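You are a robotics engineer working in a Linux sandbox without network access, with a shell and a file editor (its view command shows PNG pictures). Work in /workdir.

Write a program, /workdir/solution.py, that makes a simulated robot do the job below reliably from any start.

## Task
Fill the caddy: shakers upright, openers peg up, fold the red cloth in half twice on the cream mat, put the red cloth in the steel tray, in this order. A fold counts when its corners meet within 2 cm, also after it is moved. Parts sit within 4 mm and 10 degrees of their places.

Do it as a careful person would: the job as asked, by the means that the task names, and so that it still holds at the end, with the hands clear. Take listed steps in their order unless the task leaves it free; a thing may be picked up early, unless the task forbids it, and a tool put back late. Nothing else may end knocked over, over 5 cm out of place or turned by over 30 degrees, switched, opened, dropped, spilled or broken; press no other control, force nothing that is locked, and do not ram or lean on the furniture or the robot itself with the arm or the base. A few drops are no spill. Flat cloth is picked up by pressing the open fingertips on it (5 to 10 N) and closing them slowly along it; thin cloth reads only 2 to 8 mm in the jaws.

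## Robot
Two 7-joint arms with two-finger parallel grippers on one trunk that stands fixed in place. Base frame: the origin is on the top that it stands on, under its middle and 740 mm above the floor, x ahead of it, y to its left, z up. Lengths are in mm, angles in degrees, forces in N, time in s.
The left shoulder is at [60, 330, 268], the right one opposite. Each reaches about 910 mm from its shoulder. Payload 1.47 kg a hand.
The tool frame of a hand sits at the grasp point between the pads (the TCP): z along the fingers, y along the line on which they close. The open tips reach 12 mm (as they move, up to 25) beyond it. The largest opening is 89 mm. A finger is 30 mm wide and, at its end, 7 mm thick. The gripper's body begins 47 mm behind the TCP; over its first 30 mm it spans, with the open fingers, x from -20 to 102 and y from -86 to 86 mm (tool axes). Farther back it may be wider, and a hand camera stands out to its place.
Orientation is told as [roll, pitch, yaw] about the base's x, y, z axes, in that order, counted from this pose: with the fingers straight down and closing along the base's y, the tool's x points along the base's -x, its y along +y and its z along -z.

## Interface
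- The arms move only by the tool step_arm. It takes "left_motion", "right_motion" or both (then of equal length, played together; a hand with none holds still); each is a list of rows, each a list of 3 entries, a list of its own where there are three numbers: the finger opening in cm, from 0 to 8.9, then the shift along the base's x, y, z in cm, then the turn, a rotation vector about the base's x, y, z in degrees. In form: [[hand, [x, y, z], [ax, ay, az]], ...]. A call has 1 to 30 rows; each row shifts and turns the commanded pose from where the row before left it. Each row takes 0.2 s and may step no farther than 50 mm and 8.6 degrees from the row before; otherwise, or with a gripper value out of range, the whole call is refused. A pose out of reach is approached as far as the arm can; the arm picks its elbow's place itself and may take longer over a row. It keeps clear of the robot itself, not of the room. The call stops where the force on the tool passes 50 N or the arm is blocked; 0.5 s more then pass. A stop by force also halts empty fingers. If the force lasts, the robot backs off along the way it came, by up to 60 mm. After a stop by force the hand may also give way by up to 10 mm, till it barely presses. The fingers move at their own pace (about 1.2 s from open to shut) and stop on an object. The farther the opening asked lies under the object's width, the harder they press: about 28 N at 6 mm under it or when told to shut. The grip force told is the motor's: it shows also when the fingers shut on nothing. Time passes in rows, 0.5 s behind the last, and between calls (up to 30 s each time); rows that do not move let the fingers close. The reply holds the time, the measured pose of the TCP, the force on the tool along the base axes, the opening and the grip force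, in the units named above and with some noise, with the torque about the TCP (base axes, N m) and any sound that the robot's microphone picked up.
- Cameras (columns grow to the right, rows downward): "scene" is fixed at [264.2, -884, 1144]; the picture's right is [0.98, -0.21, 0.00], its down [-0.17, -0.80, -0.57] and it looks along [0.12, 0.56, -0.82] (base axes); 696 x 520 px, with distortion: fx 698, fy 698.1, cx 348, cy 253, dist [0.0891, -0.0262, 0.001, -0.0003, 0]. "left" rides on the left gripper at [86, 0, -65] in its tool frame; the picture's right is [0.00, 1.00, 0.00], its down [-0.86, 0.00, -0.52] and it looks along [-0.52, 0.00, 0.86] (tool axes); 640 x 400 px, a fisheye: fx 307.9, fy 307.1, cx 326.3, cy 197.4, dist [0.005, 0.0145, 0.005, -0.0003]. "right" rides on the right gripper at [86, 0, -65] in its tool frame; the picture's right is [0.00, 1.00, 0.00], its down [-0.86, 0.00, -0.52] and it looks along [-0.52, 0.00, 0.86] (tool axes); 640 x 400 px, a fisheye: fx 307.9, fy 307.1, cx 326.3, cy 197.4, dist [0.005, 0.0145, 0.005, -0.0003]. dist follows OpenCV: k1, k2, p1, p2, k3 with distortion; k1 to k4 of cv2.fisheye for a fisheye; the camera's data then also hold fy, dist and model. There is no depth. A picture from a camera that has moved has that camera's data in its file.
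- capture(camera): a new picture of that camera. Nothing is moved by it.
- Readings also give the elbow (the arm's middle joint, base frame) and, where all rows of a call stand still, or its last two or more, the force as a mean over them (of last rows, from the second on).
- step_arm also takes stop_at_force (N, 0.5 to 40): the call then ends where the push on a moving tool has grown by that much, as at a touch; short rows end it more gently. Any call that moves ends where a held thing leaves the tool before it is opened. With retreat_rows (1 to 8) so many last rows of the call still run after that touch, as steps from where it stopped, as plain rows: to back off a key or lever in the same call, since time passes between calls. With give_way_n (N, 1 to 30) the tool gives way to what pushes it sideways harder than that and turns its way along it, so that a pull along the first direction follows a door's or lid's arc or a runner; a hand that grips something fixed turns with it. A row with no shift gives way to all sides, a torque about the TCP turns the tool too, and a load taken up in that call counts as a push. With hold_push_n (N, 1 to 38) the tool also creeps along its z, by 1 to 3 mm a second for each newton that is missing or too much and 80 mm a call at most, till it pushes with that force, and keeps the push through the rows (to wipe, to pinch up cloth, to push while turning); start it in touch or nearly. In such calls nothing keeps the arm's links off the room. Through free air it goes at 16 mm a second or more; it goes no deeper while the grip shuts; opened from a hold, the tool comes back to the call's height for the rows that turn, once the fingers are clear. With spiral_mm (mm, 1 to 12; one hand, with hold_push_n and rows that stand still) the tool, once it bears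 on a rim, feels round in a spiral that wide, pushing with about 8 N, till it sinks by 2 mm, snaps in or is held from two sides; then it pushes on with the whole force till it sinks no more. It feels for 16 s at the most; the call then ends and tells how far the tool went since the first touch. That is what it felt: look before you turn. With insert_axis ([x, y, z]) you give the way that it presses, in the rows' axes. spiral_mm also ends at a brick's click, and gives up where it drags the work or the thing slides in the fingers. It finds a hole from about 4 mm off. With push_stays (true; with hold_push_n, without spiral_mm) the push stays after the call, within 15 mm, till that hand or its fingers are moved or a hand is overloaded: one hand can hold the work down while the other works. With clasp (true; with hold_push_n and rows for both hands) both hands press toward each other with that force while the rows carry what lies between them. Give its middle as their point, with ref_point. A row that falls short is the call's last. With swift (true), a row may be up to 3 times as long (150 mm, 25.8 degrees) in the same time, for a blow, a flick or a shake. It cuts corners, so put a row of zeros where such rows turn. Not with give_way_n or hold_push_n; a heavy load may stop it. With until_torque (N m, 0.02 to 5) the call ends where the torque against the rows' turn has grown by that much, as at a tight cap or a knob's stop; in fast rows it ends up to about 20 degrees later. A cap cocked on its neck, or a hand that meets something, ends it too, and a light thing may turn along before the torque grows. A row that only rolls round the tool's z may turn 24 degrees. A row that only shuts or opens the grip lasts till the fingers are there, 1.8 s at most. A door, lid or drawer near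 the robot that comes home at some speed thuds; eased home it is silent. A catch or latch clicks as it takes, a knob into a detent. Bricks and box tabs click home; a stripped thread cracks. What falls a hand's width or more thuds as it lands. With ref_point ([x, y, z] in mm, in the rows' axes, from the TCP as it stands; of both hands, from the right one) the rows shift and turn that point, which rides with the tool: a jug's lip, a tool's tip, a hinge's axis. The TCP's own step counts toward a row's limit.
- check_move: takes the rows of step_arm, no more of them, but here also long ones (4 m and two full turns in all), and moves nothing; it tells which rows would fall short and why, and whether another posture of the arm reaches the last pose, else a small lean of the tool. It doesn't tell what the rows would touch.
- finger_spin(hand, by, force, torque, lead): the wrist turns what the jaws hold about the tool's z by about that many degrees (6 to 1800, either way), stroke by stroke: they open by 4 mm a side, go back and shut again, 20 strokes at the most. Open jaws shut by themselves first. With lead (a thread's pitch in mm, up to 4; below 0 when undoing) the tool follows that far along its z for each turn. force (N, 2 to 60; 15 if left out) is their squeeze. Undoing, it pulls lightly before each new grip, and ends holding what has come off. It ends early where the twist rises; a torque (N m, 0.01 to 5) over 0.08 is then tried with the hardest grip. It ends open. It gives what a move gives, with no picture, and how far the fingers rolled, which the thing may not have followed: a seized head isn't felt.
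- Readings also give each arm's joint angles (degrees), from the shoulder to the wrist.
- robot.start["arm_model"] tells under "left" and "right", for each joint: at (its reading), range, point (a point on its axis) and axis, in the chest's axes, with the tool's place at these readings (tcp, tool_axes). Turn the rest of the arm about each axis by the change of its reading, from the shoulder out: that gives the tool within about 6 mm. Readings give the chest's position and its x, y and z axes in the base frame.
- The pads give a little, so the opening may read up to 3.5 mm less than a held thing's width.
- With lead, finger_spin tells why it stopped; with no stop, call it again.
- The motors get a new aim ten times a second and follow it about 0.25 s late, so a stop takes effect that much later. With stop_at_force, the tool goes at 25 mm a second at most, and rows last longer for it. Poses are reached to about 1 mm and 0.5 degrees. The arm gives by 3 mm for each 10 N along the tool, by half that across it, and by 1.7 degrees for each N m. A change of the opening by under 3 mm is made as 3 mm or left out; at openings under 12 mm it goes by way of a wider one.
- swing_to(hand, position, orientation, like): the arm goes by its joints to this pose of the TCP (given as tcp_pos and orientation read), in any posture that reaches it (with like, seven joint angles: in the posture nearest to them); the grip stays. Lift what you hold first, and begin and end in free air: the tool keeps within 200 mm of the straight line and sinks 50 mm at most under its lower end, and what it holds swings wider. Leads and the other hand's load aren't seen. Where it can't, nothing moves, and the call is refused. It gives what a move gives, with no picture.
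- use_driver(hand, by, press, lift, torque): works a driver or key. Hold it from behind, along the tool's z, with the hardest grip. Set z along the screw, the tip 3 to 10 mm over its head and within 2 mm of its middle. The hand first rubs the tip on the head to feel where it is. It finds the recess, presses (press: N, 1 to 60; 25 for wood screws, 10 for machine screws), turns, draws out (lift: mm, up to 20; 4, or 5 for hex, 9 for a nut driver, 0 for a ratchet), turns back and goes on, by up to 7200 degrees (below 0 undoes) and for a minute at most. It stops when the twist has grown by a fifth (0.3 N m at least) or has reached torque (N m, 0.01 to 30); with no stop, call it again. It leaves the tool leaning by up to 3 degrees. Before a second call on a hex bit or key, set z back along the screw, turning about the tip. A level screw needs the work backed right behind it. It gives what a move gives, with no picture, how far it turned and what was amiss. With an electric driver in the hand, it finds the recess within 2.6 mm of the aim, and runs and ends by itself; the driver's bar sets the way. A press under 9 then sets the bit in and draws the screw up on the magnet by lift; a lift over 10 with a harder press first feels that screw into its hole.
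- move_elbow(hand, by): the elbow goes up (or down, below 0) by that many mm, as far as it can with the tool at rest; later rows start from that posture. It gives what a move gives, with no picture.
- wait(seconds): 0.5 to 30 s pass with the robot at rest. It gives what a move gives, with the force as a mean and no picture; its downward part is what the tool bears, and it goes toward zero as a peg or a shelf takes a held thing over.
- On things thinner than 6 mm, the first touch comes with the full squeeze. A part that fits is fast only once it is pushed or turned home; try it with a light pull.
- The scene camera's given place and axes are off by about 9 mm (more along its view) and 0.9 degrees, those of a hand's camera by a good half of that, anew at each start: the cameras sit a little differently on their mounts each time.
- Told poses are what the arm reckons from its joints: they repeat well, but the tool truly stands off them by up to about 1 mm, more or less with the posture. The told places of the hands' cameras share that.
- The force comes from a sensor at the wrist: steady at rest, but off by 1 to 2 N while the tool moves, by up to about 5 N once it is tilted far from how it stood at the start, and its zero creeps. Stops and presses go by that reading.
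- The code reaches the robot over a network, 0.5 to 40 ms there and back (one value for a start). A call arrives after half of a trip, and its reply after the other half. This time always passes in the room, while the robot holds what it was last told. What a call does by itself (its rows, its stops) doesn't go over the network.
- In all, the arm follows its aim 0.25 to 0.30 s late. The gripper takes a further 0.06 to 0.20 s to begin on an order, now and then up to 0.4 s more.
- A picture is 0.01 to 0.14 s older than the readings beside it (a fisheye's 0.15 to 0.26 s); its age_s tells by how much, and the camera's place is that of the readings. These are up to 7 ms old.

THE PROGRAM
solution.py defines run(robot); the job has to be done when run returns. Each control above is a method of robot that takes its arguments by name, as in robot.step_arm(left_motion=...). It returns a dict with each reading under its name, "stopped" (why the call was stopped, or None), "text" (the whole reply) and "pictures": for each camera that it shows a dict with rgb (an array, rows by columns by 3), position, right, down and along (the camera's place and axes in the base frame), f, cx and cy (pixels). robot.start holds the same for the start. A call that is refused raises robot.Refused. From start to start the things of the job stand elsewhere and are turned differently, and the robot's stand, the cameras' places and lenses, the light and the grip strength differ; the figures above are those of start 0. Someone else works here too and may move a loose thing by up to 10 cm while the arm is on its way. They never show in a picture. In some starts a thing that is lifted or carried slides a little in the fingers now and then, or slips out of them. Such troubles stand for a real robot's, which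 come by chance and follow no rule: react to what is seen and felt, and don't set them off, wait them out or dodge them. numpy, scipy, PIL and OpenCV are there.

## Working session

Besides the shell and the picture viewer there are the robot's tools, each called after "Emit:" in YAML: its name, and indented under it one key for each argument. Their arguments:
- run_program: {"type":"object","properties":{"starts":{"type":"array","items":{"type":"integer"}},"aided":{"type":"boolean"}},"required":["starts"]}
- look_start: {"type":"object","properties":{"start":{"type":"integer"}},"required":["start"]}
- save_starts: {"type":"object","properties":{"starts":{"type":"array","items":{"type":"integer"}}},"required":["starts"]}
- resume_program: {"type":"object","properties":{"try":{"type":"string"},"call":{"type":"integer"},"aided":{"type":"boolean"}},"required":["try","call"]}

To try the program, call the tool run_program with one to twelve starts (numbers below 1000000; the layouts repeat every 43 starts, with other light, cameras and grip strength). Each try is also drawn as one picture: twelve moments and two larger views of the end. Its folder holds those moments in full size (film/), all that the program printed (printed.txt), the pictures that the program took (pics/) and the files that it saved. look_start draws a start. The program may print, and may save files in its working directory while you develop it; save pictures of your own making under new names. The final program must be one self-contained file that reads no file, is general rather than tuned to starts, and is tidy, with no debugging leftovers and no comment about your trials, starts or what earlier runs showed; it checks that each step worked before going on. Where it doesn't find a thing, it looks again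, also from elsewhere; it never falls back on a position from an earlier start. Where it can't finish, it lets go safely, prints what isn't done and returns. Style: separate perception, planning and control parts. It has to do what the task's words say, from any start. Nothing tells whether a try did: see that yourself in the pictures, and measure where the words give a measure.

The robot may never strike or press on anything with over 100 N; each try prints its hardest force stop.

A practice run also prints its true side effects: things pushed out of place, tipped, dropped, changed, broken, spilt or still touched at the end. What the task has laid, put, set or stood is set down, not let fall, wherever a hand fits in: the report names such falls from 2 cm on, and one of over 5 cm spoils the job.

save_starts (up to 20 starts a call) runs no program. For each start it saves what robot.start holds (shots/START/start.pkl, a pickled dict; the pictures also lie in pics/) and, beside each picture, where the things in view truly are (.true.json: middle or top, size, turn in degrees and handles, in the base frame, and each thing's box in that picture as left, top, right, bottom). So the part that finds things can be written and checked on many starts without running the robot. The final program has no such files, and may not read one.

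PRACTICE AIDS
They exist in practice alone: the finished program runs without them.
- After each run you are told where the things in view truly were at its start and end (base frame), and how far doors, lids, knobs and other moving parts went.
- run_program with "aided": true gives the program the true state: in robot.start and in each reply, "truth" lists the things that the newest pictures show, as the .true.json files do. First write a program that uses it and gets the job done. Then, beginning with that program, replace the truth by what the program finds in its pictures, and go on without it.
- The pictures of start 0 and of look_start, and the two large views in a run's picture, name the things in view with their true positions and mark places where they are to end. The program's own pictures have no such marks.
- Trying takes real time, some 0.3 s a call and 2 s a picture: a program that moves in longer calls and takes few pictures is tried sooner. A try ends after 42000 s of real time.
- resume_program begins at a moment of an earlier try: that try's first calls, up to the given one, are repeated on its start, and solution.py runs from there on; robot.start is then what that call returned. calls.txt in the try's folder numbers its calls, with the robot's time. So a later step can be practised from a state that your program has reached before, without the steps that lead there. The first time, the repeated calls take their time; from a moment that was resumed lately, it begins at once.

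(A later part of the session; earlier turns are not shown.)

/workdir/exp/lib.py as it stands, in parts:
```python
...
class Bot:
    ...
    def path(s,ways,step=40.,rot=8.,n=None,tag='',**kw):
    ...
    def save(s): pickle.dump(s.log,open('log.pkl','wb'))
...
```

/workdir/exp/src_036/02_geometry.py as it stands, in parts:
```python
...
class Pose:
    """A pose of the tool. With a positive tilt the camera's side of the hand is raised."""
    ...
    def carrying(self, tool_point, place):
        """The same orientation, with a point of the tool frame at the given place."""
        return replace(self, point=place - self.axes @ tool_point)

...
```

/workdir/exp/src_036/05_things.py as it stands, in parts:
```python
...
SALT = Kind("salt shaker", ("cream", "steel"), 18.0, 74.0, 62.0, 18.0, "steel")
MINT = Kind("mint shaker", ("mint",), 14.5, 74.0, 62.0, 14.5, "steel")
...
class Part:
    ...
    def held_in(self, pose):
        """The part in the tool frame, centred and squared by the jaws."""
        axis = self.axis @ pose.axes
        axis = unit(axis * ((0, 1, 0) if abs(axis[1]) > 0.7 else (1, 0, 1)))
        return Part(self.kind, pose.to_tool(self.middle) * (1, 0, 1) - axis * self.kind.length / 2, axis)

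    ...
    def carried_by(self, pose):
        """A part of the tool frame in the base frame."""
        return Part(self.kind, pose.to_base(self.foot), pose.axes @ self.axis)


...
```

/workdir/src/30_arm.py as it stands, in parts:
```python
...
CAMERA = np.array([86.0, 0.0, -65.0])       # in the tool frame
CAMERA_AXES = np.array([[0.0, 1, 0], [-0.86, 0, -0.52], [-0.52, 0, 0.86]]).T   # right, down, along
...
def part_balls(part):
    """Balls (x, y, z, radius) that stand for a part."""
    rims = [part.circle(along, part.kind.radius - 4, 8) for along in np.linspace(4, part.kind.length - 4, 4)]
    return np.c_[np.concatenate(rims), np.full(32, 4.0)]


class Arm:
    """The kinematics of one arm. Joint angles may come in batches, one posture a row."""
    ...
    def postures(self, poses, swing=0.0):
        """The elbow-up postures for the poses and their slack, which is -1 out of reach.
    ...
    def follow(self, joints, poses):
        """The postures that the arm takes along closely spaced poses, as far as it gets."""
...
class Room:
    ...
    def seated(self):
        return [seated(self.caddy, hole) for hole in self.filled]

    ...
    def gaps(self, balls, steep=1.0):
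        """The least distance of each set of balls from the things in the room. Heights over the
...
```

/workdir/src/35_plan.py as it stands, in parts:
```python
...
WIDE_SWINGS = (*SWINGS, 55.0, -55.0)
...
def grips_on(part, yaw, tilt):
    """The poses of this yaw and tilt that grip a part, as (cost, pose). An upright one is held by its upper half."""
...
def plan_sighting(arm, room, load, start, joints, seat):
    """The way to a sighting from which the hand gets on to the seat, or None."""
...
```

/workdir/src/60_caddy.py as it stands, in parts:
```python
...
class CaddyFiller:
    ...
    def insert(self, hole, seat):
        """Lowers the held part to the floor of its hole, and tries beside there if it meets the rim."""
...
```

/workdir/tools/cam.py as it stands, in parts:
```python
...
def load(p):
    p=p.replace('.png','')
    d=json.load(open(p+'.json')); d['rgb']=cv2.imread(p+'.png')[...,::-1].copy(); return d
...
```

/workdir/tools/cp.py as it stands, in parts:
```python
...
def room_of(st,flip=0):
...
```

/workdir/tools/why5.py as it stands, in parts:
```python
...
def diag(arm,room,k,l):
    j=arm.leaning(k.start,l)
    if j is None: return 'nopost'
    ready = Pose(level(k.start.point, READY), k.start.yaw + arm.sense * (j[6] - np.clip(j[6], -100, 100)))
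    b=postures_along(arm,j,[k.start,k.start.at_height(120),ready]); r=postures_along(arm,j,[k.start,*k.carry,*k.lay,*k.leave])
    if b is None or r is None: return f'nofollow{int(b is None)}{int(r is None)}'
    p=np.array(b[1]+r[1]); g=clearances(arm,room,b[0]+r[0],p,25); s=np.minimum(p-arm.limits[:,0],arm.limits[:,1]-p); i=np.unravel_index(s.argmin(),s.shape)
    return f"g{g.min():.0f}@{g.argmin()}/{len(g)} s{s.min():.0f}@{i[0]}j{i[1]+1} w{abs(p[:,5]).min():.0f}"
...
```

View /workdir/runs/037_start2008/film.png

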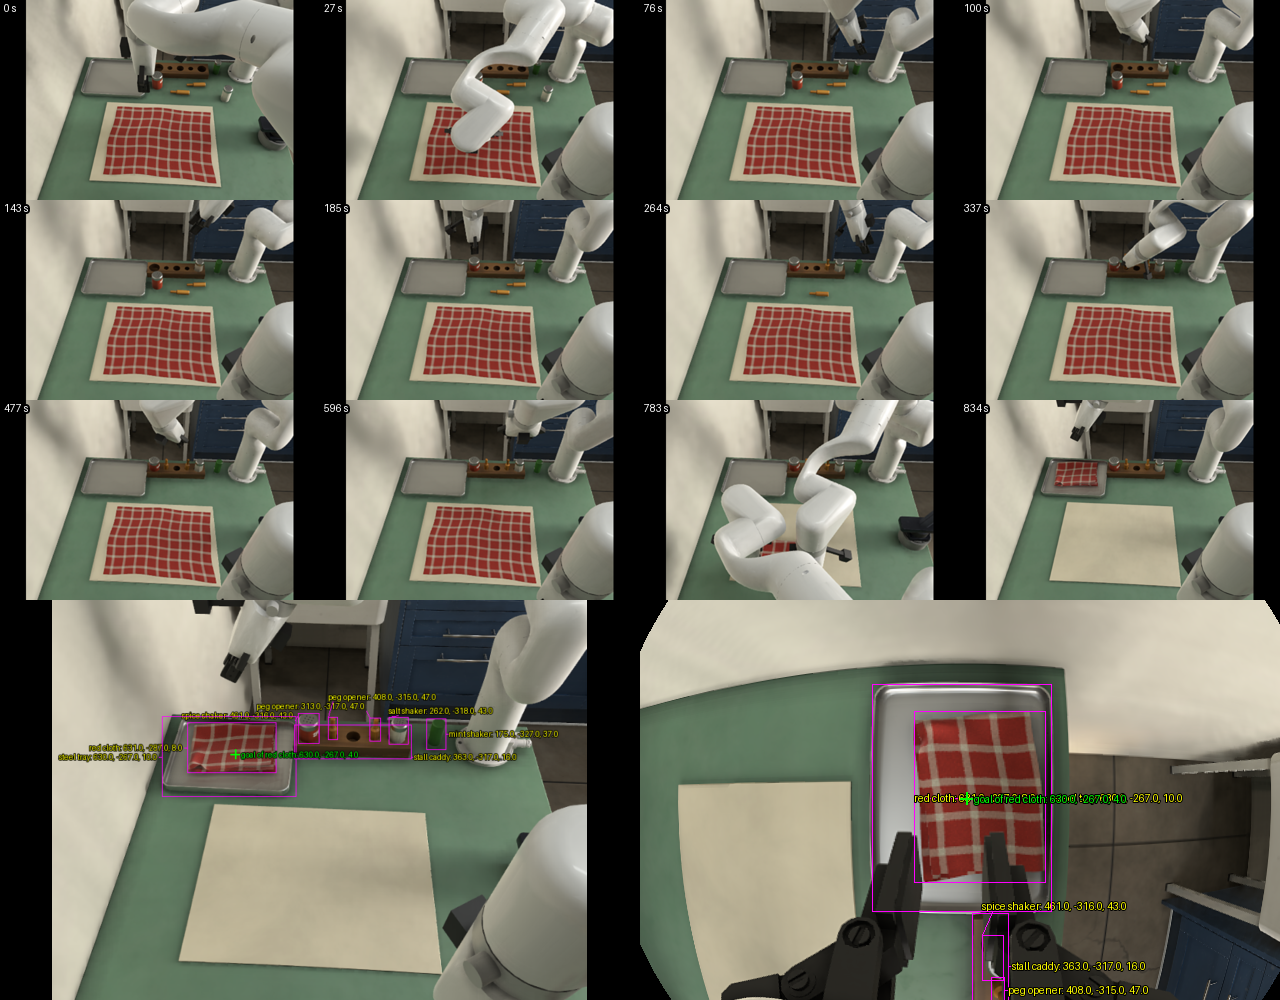

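```bash
cd /workdir && python3 tools/st.py 034 | cut -c1-150; ls runs/037_start2008/pics | grep right.png | head -40 | tr '\n' ' '; grep -c capture runs/037_start2008/calls.txt; sed -n 1,125p runs/037_start2008/calls.txt | awk '{printf "%s:%s:%s ", $1,$2,substr($4,1,2)}'
```

```text
19:  w2.8/2.8 |1 L[-11,3] R[-6,2] w5.2/13.6 |2 *17/19* 0[-11,2] 1[-13,11] 2[-5,-1] z[6,14,17,5] w6.8/25.2 |2 *15/18* 0[-9,1] 1[-6,4] 2[1,-9] z[6,15,17
21:  w2.7/2.7 |1 L[-10,4] R[-8,2] w6.5/13.5 |2 *16/19* 0[-9,5] 1[-10,12] 2[0,5] z[6,15,18,5] w6.8/24.8 |2 *14/18* 0[-7,5] 1[-6,5] 2[5,-2] z[7,15,18,5]
23:  w2.9/2.4 |1 L[-11,5] R[-8,2] w6.7/14.1 |2 *17/20* 0[-11,3] 1[-13,11] 2[-4,2] z[6,16,18,5] w6.1/24.8 |2 *13/18* 0[-8,3] 1[-4,8] 2[4,-2] z[6,16,18,
26:  w2.7/2.7 |1 L[-10,7] R[-9,5] w7.5/3.7 |2 *15/16* 0[-11,5] 1[-12,9] 2[-2,1] z[6,10,18,5] w7.5/24.8 |2 *13/18* 0[-10,4] 1[-8,5] 2[-2,-6] z[6,10,18,
29:  w2.8/2.8 |1 L[-14,4] R[-7,1] w6.4/13.6 |2 *15/18* 0[-14,4] 1[-15,3] 2[-6,-5] z[6,15,19,5] w7.2/24.8 |2 *16/20* 0[-12,2] 1[-10,-1] 2[1,-8] z[7,15,
30:  w2.9/2.9 |1 L[-8,6] R[-9,6] w7.2/3.2 |2 *16/18* 0[-8,7] 1[-10,12] 2[0,3] z[7,13,20,5] w7.6/25.2 |2 *14/18* 0[-7,7] 1[-6,7] 2[4,-2] z[7,11,18,5] t
32:  w2.8/2.8 |1 L[-11,3] R[-6,2] w6.9/13.1 |2 *16/19* 0[-10,5] 1[-13,10] 2[-7,3] z[7,14,17,5] w6.4/24.4 |2 *11/15* 0[-8,3] 1[-8,3] 2[-1,-5] z[7,14,17
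33:  w2.8/2.8 |1 L[-7,7] R[-10,5] w5.2/14.0 |2 *21/21* 0[-7,6] 1[-10,18] 2[-1,8] z[7,7,19,5] w4.4/24.8 |2 *16/20* 0[-7,6] 1[0,15] 2[9,3] z[7,7,19,5] t
34:  w2.7/2.7 |1 L[-10,4] R[-6,2] w6.0/13.2 |2 *18/20* 0[-10,3] 1[-14,11] 2[-6,1] z[7,13,18,5] w6.0/25.2 |2 *16/18* 0[-8,4] 1[-6,7] 2[2,-6] z[7,15,19,
35:  w2.7/2.7 |1 L[-11,2] R[-6,2] w6.3/12.0 |2 *15/17* 0[-10,4] 1[-13,7] 2[-9,-3] z[6,14,18,5] w7.2/25.2 |2 *13/17* 0[-8,3] 1[-8,0] 2[-3,-9] z[6,14,17
36:  w2.9/2.9 |1 L[-11,5] R[-8,3] w6.5/14.0 |2 *15/18* 0[-10,4] 1[-11,10] 2[-1,1] z[6,15,19,5] w6.8/24.8 |2 *12/16* 0[-8,4] 1[-8,5] 2[1,-4] z[7,14,17,
37:  w2.8/2.8 |1 L[-10,5] R[-8,3] w6.4/13.6 |2 *18/20* 0[-10,5] 1[-15,10] 2[-3,3] z[6,14,18,5] w7.1/24.4 |2 *13/16* 0[-8,5] 1[-8,3] 2[2,-4] z[7,15,16,
000_right.png 008_right.png 013_right.png 016_right.png 018_right.png 022_right.png 025_right.png 027_right.png 032_right.png 044_right.png 046_right.png 052_right.png 056_right.png 061_right.png 064_right.png 068_right.png 070_right.png 076_right.png 088_right.png 092_right.png 096_right.png 099_right.png 103_right.png 105_right.png 110_right.png 119_right.png 121_right.png 126_right.png 136_right.png 138_right.png 148_right.png 151_right.png 155_right.png 158_right.png 164_right.png 167_right.png 172_right.png 174_right.png 177_right.png 183_right.png 112
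1:3.2:st 2:9.2:sw 3:11.8:st 4:15.8:st 5:17.1:sw 6:17.1:ca 7:20.7:st 8:22.0:sw 9:23.2:sw 10:23.2:ca 11:27.4:st 12:27.4:ca 13:32.0:st 14:32.0:ca 15:34.4:st 16:35.4:sw 17:35.4:ca 18:53.3:st 19:53.3:ca 20:54.9:st 21:54.9:ca 22:57.6:st 23:59.4:st 24:62.6:st 25:62.6:ca 26:64.5:st 27:68.3:st 28:69.1:st 29:70.0:st 30:70.9:st 31:72.1:st 32:74.7:st 33:75.8:sw 34:75.8:ca 35:77.3:st 36:77.4:ca 37:78.4:st 38:82.9:st 39:84.1:sw 40:85.3:sw 41:85.3:ca 42:89.3:st 43:90.8:sw 44:90.9:ca 45:94.4:st 46:95.7:sw 47:96.9:sw 48:96.9:ca 49:99.6:st 50:99.6:ca 51:108.7:st 52:110.2:sw 53:110.2:ca 54:111.7:st 55:111.7:ca 56:114.6:st 57:116.5:st 58:120.7:st 59:120.7:ca 60:124.9:st 61:126.7:st 62:127.4:st 63:128.5:st 64:129.3:st 65:130.3:st 66:135.3:st 67:136.6:sw 68:137.8:sw 69:137.8:ca 70:141.8:st 71:143.3:sw 72:143.3:ca 73:146.9:st 74:148.2:sw 75:149.5:sw 76:149.5:ca 77:152.7:st 78:152.7:ca 79:165.0:st 80:166.2:sw 81:166.2:ca 82:167.9:st 83:167.9:ca 84:170.6:st 85:172.5:st 86:175.1:st 87:175.1:ca 88:177.4:st 89:181.3:st 90:182.1:st 91:183.0:st 92:183.9:st 93:184.9:st 94:191.0:st 95:191.0:ca 96:192.7:st 97:192.7:ca 98:194.8:st 99:196.7:st 100:203.4:st 101:203.4:ca 102:205.5:st 103:209.1:st 104:209.9:st 105:210.8:st 106:211.8:st 107:212.9:st 108:221.8:st 109:221.8:ca 110:223.6:st 111:223.6:ca 112:225.5:st 113:227.4:st 114:229.6:st 115:230.3:st 116:231.5:st 117:232.2:st 118:233.1:st 119:235.9:st 120:235.9:ca 121:238.1:st 122:239.1:sw 123:239.1:ca 124:242.7:st 125:244.0:sw 
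```

```bash
cd /workdir && ls exp | tr '\n' ' '; ls *.md *.txt 2>/dev/null; grep -rn "^CREASE_LEADS\|^CREASE_SKEW\|^HEM_DRIFT\|^HEM_SHORT\|^DRAG" exp --include=*.py | cut -c1-130; for r in 026 027 028 029 030 032 033; do echo == $r; python3 tools/st.py $r 2>/dev/null | cut -c1-135 | head -12; done | cut -c1-135 | head -70
```

```text
e1.py e2.py e3.py e4.py final_031.py final_037.py lib.py old2_37_fold.py old2_70_cloth.py old3_cloth.py old3_fold.py old4_cloth.py old4_fold.py old4_r3.py old5_37_fold.py old5_70_cloth.py old5_r3.py old_37_fold.py old_70_cloth.py src_030 src_036 exp/final_031.py:1196:CREASE_LEADS = {"right": -2.0, "left": 2.5}      # and ahead of that line
exp/final_031.py:1197:CREASE_SKEW = 3.5        # how far the cloth turns to the right on being folded
exp/final_031.py:1200:DRAG = 35.0              # how far the cloth is drawn along the mat, to pull its lower half taut
exp/final_031.py:1207:HEM_SHORT = {"right": 36.0, "left": 26.0}        # how far before the other hem the fingers open
exp/final_031.py:1208:HEM_DRIFT = 6.0          # how far the hem slides toward its closed end on being pinched and let go
exp/src_030/37_fold.py:17:CREASE_LEADS = {"right": -2.0, "left": 2.5}      # and ahead of that line
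exp/src_030/37_fold.py:19:DRAG = 35.0              # how far the cloth is drawn along the mat, to pull its lower half taut
exp/src_030/37_fold.py:25:HEM_DRIFT = 4.5          # how far the hem slides toward its closed end on being pinched
exp/final_037.py:1265:CREASE_LEADS = {"right": -2.0, "left": 2.5}      # and ahead of that line
exp/final_037.py:1266:CREASE_SKEW = 3.5        # how far the cloth turns to the right on being folded
exp/final_037.py:1269:DRAG = 35.0              # how far the cloth is drawn along the mat, to pull its lower half taut
exp/final_037.py:1276:HEM_SHORT = {"right": 31.5, "left": 28.0}        # how far before the other hem the fingers open
exp/final_037.py:1277:HEM_DRIFT = 3.5          # how far the hem slides toward its closed end on being pinched and let go
exp/src_036/37_fold.py:17:CREASE_LEADS = {"right": -2.0, "left": 2.5}      # and ahead of that line
exp/src_036/37_fold.py:18:CREASE_SKEW = 3.5        # how far the cloth turns to the right on being folded
exp/src_036/37_fold.py:21:DRAG = 35.0              # how far the cloth is drawn along the mat, to pull its lower half taut
exp/src_036/37_fold.py:28:HEM_SHORT = {"right": 31.5, "left": 28.0}        # how far before the other hem the fingers open
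exp/src_036/37_fold.py:29:HEM_DRIFT = 3.5          # how far the hem slides toward its closed end on being pinched and let go
exp/old2_37_fold.py:15:CREASE_LEADS = {"right": 1.0, "left": 5.0}  # of the pinches ahead of the line that halves the cloth
exp/old2_37_fold.py:18:HEM_DRIFT = 0.0
exp/old4_fold.py:15:CREASE_LEADS = {"right": -1.5, "left": 5.0}  # of the pinches ahead of the line that halves the cloth
exp/old3_fold.py:15:CREASE_LEADS = {"right": -1.5, "left": 5.0}  # of the pinches ahead of the line that halves the cloth
exp/old5_37_fold.py:12:DRAG = 35.0              # how far a folded cloth is drawn along the mat, to pull its lower half taut
== 026
0: h=(3,2,20) p=(36,5) l=(-12,0) w2.9/2.9 |1 L[-9,4] R[-6,4] w0.0/2.1 |2 *279/279* 0[-4,6] 1[-1,-273] 2[0,-271] z[7,8,5,5] w1.5/2.1
1: h=(3,-2,20) p=(36,5) l=(3,0) w2.7/2.7 |1 L[-9,5] R[-7,4] w3.1/2.3 |2 *38/38* 0[-4,-4] 1[8,-37] 2[12,-33] z[6,5,5,5] w3.6/24.4 |2 *52
2: h=(3,-6,20) p=(44,7) l=(-12,0) w2.7/2.7 |1 L[-11,3] R[-6,2] w2.7/2.0 |2 *211/211* 0[-187,-80] 1[-173,-84] 2[17,-134] z[5,5,5,16]
3: h=(3,2,20) p=(44,7) l=(3,0) w2.8/2.8 |1 L[-11,4] R[-7,3] w3.6/8.0 |2 *41/41* 0[-10,-2] 1[17,-17] 2[31,-4] z[5,5,5,5] w4.8/25.2 |2 *3
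4: h=(3,-2,20) p=(44,7) l=(-12,0) w3.2/2.3 |1 L[-11,3] R[-6,1] w3.6/2.0 |2 *38/38* 0[-5,-2] 1[12,-36] 2[10,-35] z[6,5,5,6]
5: h=(3,-6,20) p=(44,7) l=(3,0) w2.7/2.7 |1 L[-11,3] R[-6,3] w3.3/2.4 |2 *60/60* 0[-8,3] 1[-7,-33] 2[18,21] z[7,5,5,6] w3.6/25.2 |2 *57
9: h=(3,2,20) p=(36,5) l=(3,0) w2.9/2.9 |1 L[-9,6] R[-6,4] w0.3/1.2 |2 *273/273* 0[-6,3] 1[-17,-270] 2[-17,-270] z[7,7,5,5] w4.9/2.3 |2
12: h=(3,-2,20) p=(36,5) l=(-12,0) w2.8/2.8 |1 L[-9,4] R[-6,4] w2.8/2.0 |2 *219/219* 0[-202,-85] 1[-184,-109] 2[-20,-161] z[5,5,5,6]
13: h=(3,-6,20) p=(36,5) l=(3,0) w2.8/2.4 |1 L[-6,5] R[-6,5] w0.0/2.4 |2 *284/284* 0[-2,9] 1[55,-268] 2[62,-268] z[7,8,5,5] w2.0/2.4 |2
14: h=(3,2,20) p=(44,7) l=(-12,0) w2.7/2.7 |1 L[-10,3] R[-7,3] w3.4/1.9 |2 *51/51* 0[-13,-5] 1[22,-42] 2[23,-32] z[5,5,6,5] w6.5/24.7 |
22: h=(3,-2,20) p=(44,7) l=(3,0) w2.8/2.8 |1 L[-10,6] R[-9,4] w2.8/7.6 |2 *216/216* 0[-159,-87] 1[-142,-88] 2[57,-99] z[5,5,5,13]
23: h=(3,-6,20) p=(36,5) l=(-12,0) w2.9/2.9 |1 L[-10,6] R[-8,4] w0.8/1.9 |2 *284/284* 0[-4,6] 1[-10,-274] 2[-4,-279] z[7,8,5,5] w2.4/0.
== 027
0: ir=22 w2.9/2.9 |1 L[-11,4] R[-7,3] w7.2/2.5 |2 *26/32* 0[-11,1] 1[-1,10] 2[15,2] z[6,18,24,5] w6.8/24.3 |2 *25/29* 0[-10,4] 1[0,11] 
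1: ir=26 PAT=(9,0,5) w2.7/2.3 |1 L[-12,1] R[-5,1] w6.7/2.3 |2 *12/18* 0[-12,3] 1[-11,5] 2[-5,-5] z[6,13,20,5] w6.3/25.2 |2 *18/21* 0[-9
2: ir=30 w2.7/2.7 |1 L[-10,5] R[-7,2] w6.8/2.4 |2 *12/18* 0[-10,5] 1[-12,3] 2[-3,-5] z[6,14,19,5] w10.0/24.5 |2 *17/21* 0[-9,3] 1[-10,0
3: ir=22 PAT=(9,5,3) RIM_HEIGHT=60.0 w3.2/2.8 |1 L[-9,7] R[-9,5] w6.4/2.4 |2 *21/23* 0[-9,5] 1[-10,7] 2[11,5] z[7,15,18,5]
4: ir=26 w2.3/2.9 |1 L[-8,6] R[-9,5] w6.8/2.3 |2 *18/23* 0[-7,6] 1[-5,5] 2[10,-1] z[6,14,19,5] w6.8/24.4 |2 *20/24* 0[-6,6] 1[-4,6] 2[1
5: ir=18 PAT=(9,3,5) RIM_HEIGHT=85.0 w2.7/3.3 |1 L[-24,-6] R[-6,-7] w2.7/2.4 |2 *283/283* 0[-31,-16] 1[-18,-282] 2[-16,-279] z[5,9,5,6]
9: ir=22 PAT=(5,8,5) w2.9/2.9 |1 L[-11,3] R[-5,1] w6.4/2.3 |2 *14/19* 0[-12,1] 1[-13,-3] 2[0,-7] z[5,14,18,5] w6.4/25.5 |2 *13/17* 0[-1
12: ir=30 PAT=(9,15,8) w2.8/2.8 |1 L[-11,4] R[-6,4] w6.8/2.8 |2 *17/19* 0[-11,4] 1[-17,3] 2[-8,-2] z[6,14,18,5] w2.8/24.8 |2 *15/18* 0[
13: ir=26 RIM_HEIGHT=85.0 w2.8/2.8 |1 L[-11,6] R[-7,4] w6.9/2.4 |2 *16/18* 0[-12,2] 1[-15,2] 2[1,0] z[6,13,18,5] w6.9/24.4 |2 *17/20* 0
14: ir=26 PAT=(13,10,5) RIM_HEIGHT=60.0 w2.7/2.7 |1 L[-9,6] R[-8,4] w7.2/2.3 |2 *16/20* 0[-8,7] 1[-9,4] 2[3,-4] z[6,14,19,5] w6.5/24.3 
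22: ir=22 HEM_HELD=28.0 w2.8/2.8 |1 L[-10,6] R[-8,5] w6.9/2.4 |2 *16/18* 0[-8,7] 1[-12,10] 2[-2,2] z[7,14,19,5] w4.8/25.2 |2 *13/16* 0[
23: ir=26 HEM_HELD=28.0 w2.9/2.9 |1 L[-7,7] R[-11,5] w6.7/2.4 |2 *19/23* 0[-9,4] 1[-9,11] 2[9,9] z[6,14,18,5] w7.7/25.3 |2 *21/24* 0[-6
== 028
0: il=171 w2.9/2.5 |1 L[-11,5] R[-8,2] w6.8/2.5 |2 *17/19* 0[-12,4] 1[-17,2] 2[-6,-5] z[6,14,19,5] w7.2/25.3 |2 *17/21* 0[-10,4] 1[-10,
1: il=181 w2.7/2.7 |1 L[-11,4] R[-6,1] w6.7/2.3 |2 *16/19* 0[-12,3] 1[-14,7] 2[-5,1] z[6,15,18,5] w3.6/24.4 |2 *15/18* 0[-11,3] 1[-14,6
2: il=171 PAT1=(25,34,15) w2.7/2.7 |1 L[-11,4] R[-7,3] w6.8/2.4 |2 *11/16* 0[-10,5] 1[-11,2] 2[-4,-3] z[6,15,18,5] w7.7/24.5 |2 *15/19*
3: il=181 PAT1=(25,34,15) w2.8/2.8 |1 L[-11,4] R[-6,3] w6.8/2.4 |2 *16/19* 0[-11,4] 1[-16,-2] 2[-6,-10] z[6,15,18,5] w4.8/25.2 |2 *17/1
4: il=171 LEFT=(0,40) w2.9/2.9 |1 L[-10,6] R[-8,3] w8.1/2.9 |2 *15/18* 0[-8,6] 1[-7,6] 2[5,-1] z[7,15,17,5] w6.8/24.8 |2 *15/18* 0[-8,6
5: il=181 LEFT=(0,40) w2.7/2.4 |1 L[-31,2] R[-4,-2] w2.7/2.4 |2 *279/279* 0[-32,-2] 1[-36,-267] 2[-32,-277] z[5,7,5,5] w3.6/2.1 |2 *278
9: il=161 w2.9/2.9 |1 L[-11,5] R[-8,4] w6.7/2.3 |2 *15/22* 0[-10,6] 1[-8,7] 2[2,-4] z[6,17,22,5]
12: il=187 PAT1=(32,17,0) w2.8/2.8 |1 L[-9,5] R[-7,3] w7.2/2.0 |2 *14/19* 0[-8,6] 1[-13,2] 2[-1,-6] z[6,15,19,5] w6.0/24.8 |2 *16/21* 0
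13: il=171 PAT1=(32,17,0) LEFT=(7,27) w2.8/2.8 |1 L[-12,4] R[-6,2] w6.9/2.4 |2 *15/17* 0[-11,3] 1[-13,6] 2[-4,5] z[6,13,16,5] w4.1/24.8
14: il=181 PAT1=(20,22,0) LEFT=(7,27) w3.0/3.0 |1 L[-10,3] R[-4,3] w6.5/2.3 |2 *15/20* 0[-9,5] 1[-10,3] 2[3,-4] z[7,15,20,5] w6.1/24.7 
22: il=161 PAT1=(32,17,0) LEFT=(0,40) w2.8/2.8 |1 L[-19,5] R[-3,1] w6.9/2.0 |2 *37/38* 0[-19,3] 1[12,23] 2[14,14] z[4,11,17,5] w6.4/24.
23: il=171 PAT1=(20,22,0) LEFT=(-30,45) w2.9/2.9 |1 L[-10,7] R[-7,4] w1.9/2.4 |2 *284/284* 0[-9,5] 1[-8,-272] 2[2,-279] z[6,22,5,5] w4.
== 029
43: END1=(22,30,14,30) w2.9/2.9 |1 L[-7,6] R[-5,3] w7.2/2.3 |2 *21/22* 0[-8,4] 1[-16,14] 2[-7,6] z[6,10,19,5] w3.5/24.4 |2 *19/20* 0[-5
44: END1=(22,40,16,40) w2.8/2.8 |1 L[-9,3] R[-6,3] w6.6/2.1 |2 *15/19* 0[-9,4] 1[-15,-1] 2[-4,-9] z[6,14,19,5] w6.6/24.8 |2 *19/23* 0[-
45: END1=(35,30,30,30)
46: END1=(45,15,40,15) w2.8/2.8 |1 L[-14,4] R[-11,4] w6.8/2.8 |2 *23/24* 0[-13,4] 1[-20,12] 2[-8,4] z[6,12,18,5] w4.0/24.8 |2 *21/22* 0
47: END1=(45,15,40,15) w2.8/2.8 |1 L[-13,4] R[-11,3] w6.9/2.3 |2 *20/23* 0[-14,4] 1[-15,13] 2[4,6] z[6,14,20,5] w3.2/24.4 |2 *18/19* 0[
48: END1=(45,30,40,30) w2.7/2.7 |1 L[-12,3] R[-5,4] w2.7/2.4 |2 *279/279* 0[-17,-4] 1[13,-275] 2[14,-279] z[5,15,5,6] w3.6/2.4 |2 *283/
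49: END1=(30,40,25,40) w2.7/2.7 |1 L[-10,3] R[-5,3] w6.7/2.3 |2 *17/18* 0[-10,4] 1[-15,7] 2[-6,0] z[6,13,17,5] w6.1/25.2 |2 *15/17* 0[-
50:  w2.9/2.9 |1 L[-11,4] R[-6,3] w7.6/2.5 |2 *18/21* 0[-10,6] 1[-18,5] 2[-10,-3] z[6,15,19,5] w6.1/24.3 |2 *13/18* 0[-10,3] 1[-13,-3] 
/workdir/runs/029_start52 -
55: END1=(60,15,55,15) w2.9/2.9 |1 L[-13,5] R[-11,4]
56: END1=(60,5,55,5) w2.7/2.7 |1 L[-15,5] R[-13,4] w6.3/2.7 |2 *25/25* 0[-15,4] 1[-16,16] 2[7,6] z[5,14,17,5] w4.5/24.9 |2 *24/24* 0[-1
57: END1=(60,30,55,30) w2.9/2.9 |1 L[-13,3] R[-8,2] w6.4/2.4 |2 *16/19* 0[-12,5] 1[-13,10] 2[0,2] z[6,15,19,5] w6.1/25.3 |2 *17/20* 0[-
== 030
6: SINK=5 CREASE_LEANS=(30,15) hem=(48,6,36,4) ir=38 nocaddy=1 stop=1 w2.9/2.3 |1 L[-8,13] R[-27,11]
8: SINK=6.5 hem=(48,10,36,4) ir=38 nocaddy=1 stop=1 w2.9/2.9 |1 L[-16,6] R[-25,6] w6.4/0.0
11: SINK=5 CREASE_LEANS=(30,15) cl=15 hem=(48,10,36,3) ir=38 nocaddy=1 stop=1 w3.0/3.0 |1 L[-18,4] R[-10,4] w7.0/2.2
15: SINK=6.5 cl=15 hem=(48,10,36,5) ir=38 nocaddy=1 stop=1 w2.7/2.7 |1 L[-21,3] R[-11,3] w7.0/2.7
16: CREASE_LEANS=(30,15) cl=15 hem=(48,6,36,5) ir=38 nocaddy=1 stop=1 w2.9/2.9 |1 L[-8,6] R[-6,4] w3.2/2.3
17: SINK=6.5 DRAG=60 hem=(48,6,36,3) ir=38 nocaddy=1 stop=1 w2.9/2.9 |1 L[-16,8] R[-26,8] w3.6/3.2
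18: SINK=5 CREASE_LEANS=(30,15) hem=(48,15,36,4) ir=38 nocaddy=1 stop=1 w2.5/2.8 |1 L[-14,8] R[-23,9] w12.8/2.5
21: SINK=5 CREASE_LEANS=(30,15) cl=15 hem=(48,15,36,3) ir=38 nocaddy=1 stop=1 w2.7/2.7 |1 L[-22,6] R[-21,5] w5.7/2.7
29: SINK=6.5 hem=(56,10,44,3.3) ir=38 nocaddy=1 stop=1 w2.8/2.8 |1 L[-15,2] R[-8,1]
30: CREASE_LEANS=(30,15) cl=15 hem=(56,6,44,3.3) ir=38 nocaddy=1 stop=1 w2.9/2.9 |1 L[-10,2] R[-4,2] w7.2/3.6
35: SINK=6.5 DRAG=60 hem=(48,10,36,4) ir=38 nocaddy=1 stop=1 w2.7/2.4 |1 L[-7,10] R[-21,9] w3.6/3.3
41: SINK=6.5 cl=15 hem=(48,4,36,4) ir=38 nocaddy=1 stop=1 w2.9/2.9 |1 L[-17,8] R[-25,7]
== 032
0: HEM_ARCS={'right':99,'left':99} HEM_SHORT={'right':30.0,'left':40.0} nocaddy=1 w2.9/2.9 |1 L[-9,5] R[-7,4] w6.1/14.1 |2 *15/18* 0[-9
1: HEM_ARCS={'right':75,'left':75} HEM_SHORT={'right':30.0,'left':28.0} nocaddy=1 w2.7/2.7 |1 L[-11,5] R[-6,3] w6.3/12.4 |2 *19/21* 0[-
2: HEM_ARCS={'right':55,'left':55} HEM_SHORT={'right':30.0,'left':28.0} nocaddy=1 w2.7/2.7 |1 L[-10,3] R[-3,1] w6.8/8.8 |2 *19/20* 0[-1
3: HEM_ARCS={'right':90,'left':60} HEM_SHORT={'right':30.0,'left':28.0} nocaddy=1 w2.8/2.8 |1 L[-10,5] R[-7,2] w6.8/13.2 |2 *16/18* 0[-
```

```bash
cd /workdir && python3 - <<'E'
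from PIL import Image,ImageDraw
ns=[8,25,27,32,44,46,52,56,61,64,68,70,76,88,92,96]
import os
M=Image.new('RGB',(1920,1200))
for i,n in enumerate(ns):
    im=Image.open(f'runs/037_start2008/pics/{n:03d}_right.png').resize((480,300)); ImageDraw.Draw(im).text((5,5),str(n),fill='yellow'); M.paste(im,((i%4)*480,(i//4)*300))
M.save('view/m.png')
E
```

```text
(no output)
```

View /workdir/view/m.png

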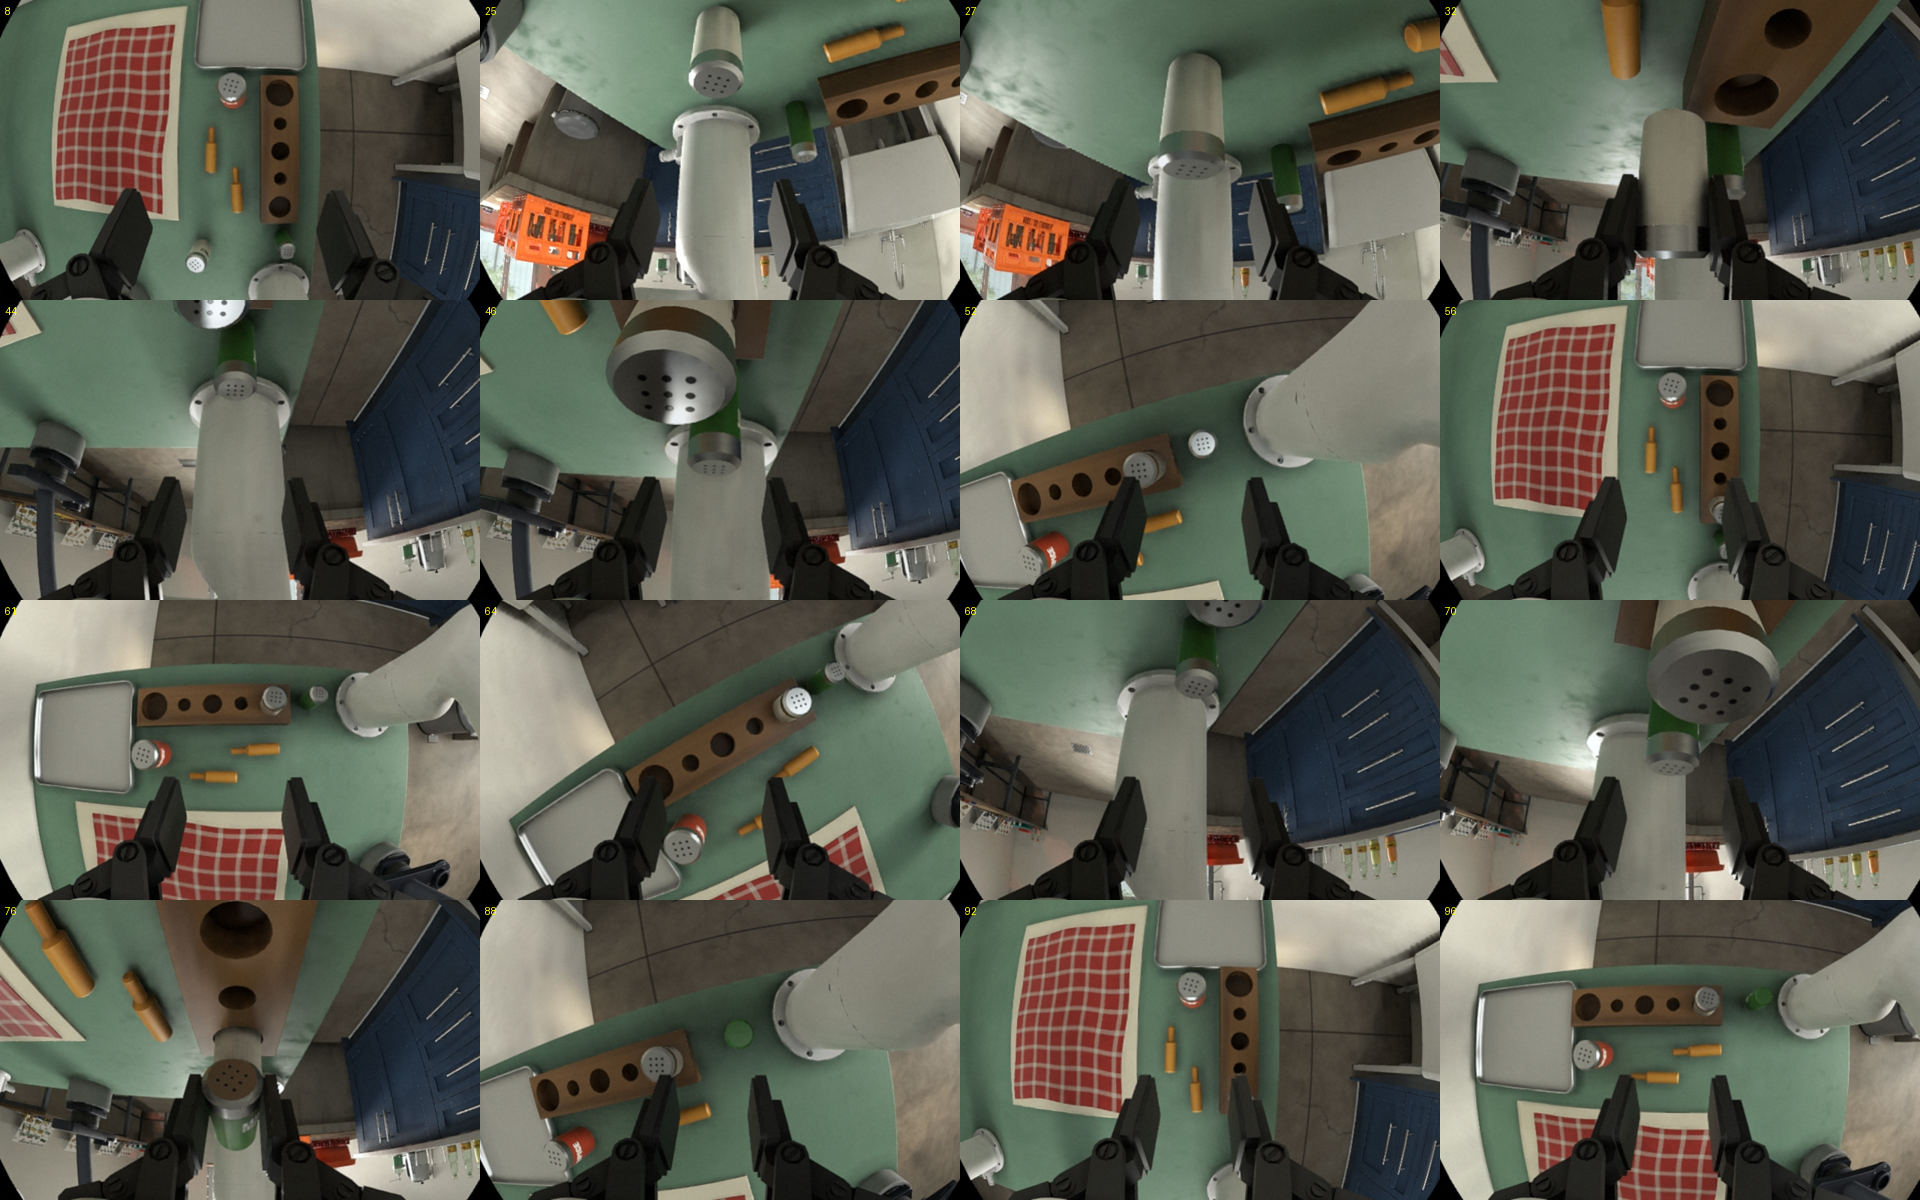

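```bash
cd /workdir && sed -n 1,25p tools/p.py; cat tools/cp.py; python3 - <<'E'
import sys; sys.path.insert(0,'tools')
from load import *
for n in (44,46,68,70,76):
    j=json.load(open(f'runs/037_start2008/pics/{n:03d}_right.json'))
    A=np.array([j['right'],j['down'],j['along']]).T@np.linalg.inv(CAMERA_AXES); A=Rotation.from_matrix(A).as_matrix()
    print(n,(np.array(j['position'])-A@CAMERA).round(1),Rotation.from_matrix(A@np.diag([-1.,1,-1])).as_euler('xyz',degrees=True).round(1))
E
```

```text
import sys,time; sys.path.insert(0,'/workdir/tools')
from load import *
import load
def setup(st):
    start=pickle.load(open(f'shots/{st}/start.pkl','rb')); T={}
    for f in glob.glob(f'shots/{st}/**/*.true.json',recursive=True)+glob.glob(f'shots/{st+43}/**/*.true.json',recursive=True):
        t=json.load(open(f)); T.update({x['name']:x for x in (t if isinstance(t,list) else t['things'])})
    mat=Placed(level(T['cream mat']['top'],0),T['cream mat']['yaw']+90); mat=replace(mat,angle=wrap(2*mat.angle)/2)
    T.setdefault('steel tray',dict(centre=mat.at(205,-295),yaw=mat.angle)); T.setdefault('stall caddy',dict(centre=mat.at(-80,-365),yaw=mat.angle))
    tray=Placed(level(T['steel tray']['centre'],0),mat.angle+wrap(2*(T['steel tray']['yaw']-mat.angle))/2)
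    cn=[n for n in T if 'caddy' in n][0]; c=T[cn]
    caddy=Placed(level(c.get('centre',c.get('top')),CADDY_TOP),c['yaw'])
    room=Room(mat=mat,tray=tray,wall=Placed(mat.at(365),mat.angle),caddy=caddy,filled=frozenset(range(5)))
    o=np.array(T['red cloth']['own_corners'],float)[[1,2,3,0]]*(1,1,0)
    return start,room,Cloth(o),c
def check(st):
    start,room,cloth,c=setup(st); arms={s:Arm(start,s) for s in SIDES}; t=time.time()
    G=load.G; strokes,mid=plan_first_fold(arms,room,cloth); t1=time.time()-t; half=Cloth(Placed(mid,room.mat.angle).corners((191,283))); packet=Cloth(Placed(mid+heading(room.mat.angle+90)*70,room.mat.angle).corners((191,141))); c1=0
    if strokes is None: print(st,'NONE'); return
    s2,cost=plan_second_fold(arms,room,half); tw=plan_tow(arms['right'],room,packet); k=packet.corners
    J=lambda x:str(x.joints[[1,2,6]].round().astype(int).tolist()).replace(' ','')
    f=lambda s:' '.join(J(x) for x in s.values())
    print(st,room.mat.middle[:2].round(),round(room.mat.angle),'end',room.mat.local(k[1]).round(),f'{t1:.1f}s',f(strokes),'|',round(cost,1),f(s2),'|',tw and J(tw))
if __name__=='__main__':
  for st in sys.argv[1:]:
# caddy planner from the true places: cp.py STARTS
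import sys,time; sys.path.insert(0,'/workdir/tools')
from load import *
import load,p,types
KIND={'salt shaker':SALT,'mint shaker':MINT,'spice shaker':SPICE,'peg opener':OPENER}
def things(st):
    t=json.load(open(glob.glob(f'shots/{st}/**/*scene*.true.json',recursive=True)[0])); return t['things']
def room_of(st,flip=0):
    start,room,cloth,c=p.setup(st); loose=[]
    for t in things(st):
        if t['name'] in KIND:
            k=KIND[t['name']]; m=np.array(t['centre'],float)
            if t['tilt']<45: loose.append(Part(k,level(m,0),UP))
            else:
                ax=heading(t['yaw']+90+180*flip); loose.append(Part(k,level(m,k.radius)-ax*k.length/2,ax))
    return start,replace(room,loose=tuple(loose),filled=frozenset())
def filler(start,room):
    f=CaddyFiller.__new__(CaddyFiller); f.room=room; f.arm=Arm(start,'right'); return f
def play(start,room,steps=9):
    f=filler(start,room); out=[]
    for _ in range(steps):
        if len(room.filled)==5: break
        t=time.time()
        try: hole,part,goal,tr=f.choose()
        except Failure as e: out.append('FAIL '+str(e)+str([q.middle[:2].round() for q in room.loose])); break
        room.loose=room.without(part).loose
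        if goal.in_caddy: room.filled|={hole}
        else: room.loose+=(goal,)
        out.append(f"{hole if goal.in_caddy else 'shunt'}:{tr.cost:.1f}"+(f"r{tr.grip.roll:.0f}" if abs(tr.grip.roll)>.5 else '')+(f"({time.time()-t:.0f}s)" if time.time()-t>4 else ''))
    return ' '.join(out)
if __name__=='__main__':
  for st in sys.argv[1:]:
    if '=' in st: exec(st,load.G); continue
    start,room=room_of(int(st),0); print(st,play(start,room),flush=True)
44 [ 190.4 -327.1  164.1] [   0.3  -32.1 -179.9]
46 [ 188.  -327.5  107.6] [ -0.3 -32.1 180. ]
68 [ 188.5 -324.7  164.6] [-1.000e-01 -3.230e+01 -1.601e+02]
70 [ 187.6 -326.   107.6] [   0.   -31.9 -160.2]
76 [ 314.7 -316.3  107.8] [ 1.000e-01 -3.170e+01 -1.791e+02]
```

```bash
cd /workdir && cat > tools/why8.py <<'E'
import sys; sys.path.insert(0,'/workdir/tools')
from load import *
import cp
start,room=cp.room_of(30); arm=Arm(start,'right')
mint=[p for p in room.loose if p.kind is MINT][0]
room=replace(room,loose=tuple(p for p in room.loose if p.kind not in (SALT,MINT)),filled=frozenset([0]),allowance=1.5)
grip=Pose(np.array([187.6,-326,0]),199.8,-32); grip=grips_on(mint,199.8,-32)[0][1]; print(grip)
load_=mint.held_in(grip); print(load_)
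seat=Pose(np.zeros(3),181,-32).carrying(load_.foot,seated(room.caddy,2).foot)
for sw in WIDE_SWINGS:
    (j,),(sl,)=arm.postures([grip],sw); print(sw,j.round(),sl)
    if sl>0:
        way=plan_sighting(arm,room,load_,grip,j,seat)
        if way:
            path=arm.follow(j,way)
            for w,q in zip(way,path): print('  ',w.point.round(),round(w.yaw),'foot',load_.carried_by(w).foot.round(),'gap %.1f'%room.gaps(part_balls(load_.carried_by(w))),q.round())
            break
E
python3 tools/why8.py
```

```text
Pose(point=array([ 185.54364281, -326.00416578,   62.42912566]), yaw=199.8, tilt=-32, roll=0.0)
Part(kind=Kind(name='mint shaker', colours=('mint',), radius=14.5, length=74.0, body=62.0, head_radius=14.5, head_colour='steel'), foot=array([28.085721  ,  0.        , 56.06517044]), axis=array([-0.52991926, -0.        , -0.8480481 ]))
0.0 [ 10. -22.   0. 169.  -6.  64.  -6.] 11.572308476583913
   [ 186. -326.   85.] 200 foot [ 180. -328.   22.] gap 23.8 [ 10. -27.   0. 168.  -5.  70.  -6.]
   [ 186. -326.  107.] 200 foot [ 180. -328.   45.] gap 29.3 [ 11. -31.   0. 167.  -5.  76.  -7.]
   [ 186. -326.  129.] 200 foot [ 180. -328.   67.] gap 36.8 [ 11. -35.   0. 165.  -5.  82.  -7.]
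   [ 186. -326.  151.] 200 foot [ 180. -328.   89.] gap 38.9 [ 11. -38.   0. 162.  -5.  87.  -7.]
   [ 216. -321.  151.] 195 foot [ 210. -322.   89.] gap 13.2 [  9. -29.  -0. 157.  -4.  84.  -5.]
   [ 246. -317.  151.] 190 foot [ 241. -318.   89.] gap 10.5 [  8. -22.  -1. 152.  -2.  82.  -3.]
   [ 278. -316.  151.] 186 foot [ 272. -317.   89.] gap 10.5 [  7. -15.  -2. 146.  -1.  81.  -1.]
   [ 310. -318.  151.] 181 foot [ 304. -318.   89.] gap 28.8 [  6.  -9.  -3. 140.   0.  81.   1.]
   [ 310. -318.  129.] 181 foot [ 304. -318.   67.] gap 26.0 [  6.  -6.  -3. 141.   0.  77.   1.]
   [ 310. -318.  106.] 181 foot [ 304. -318.   44.] gap 13.5 [  6.  -4.  -3. 143.   0.  73.   1.]
```

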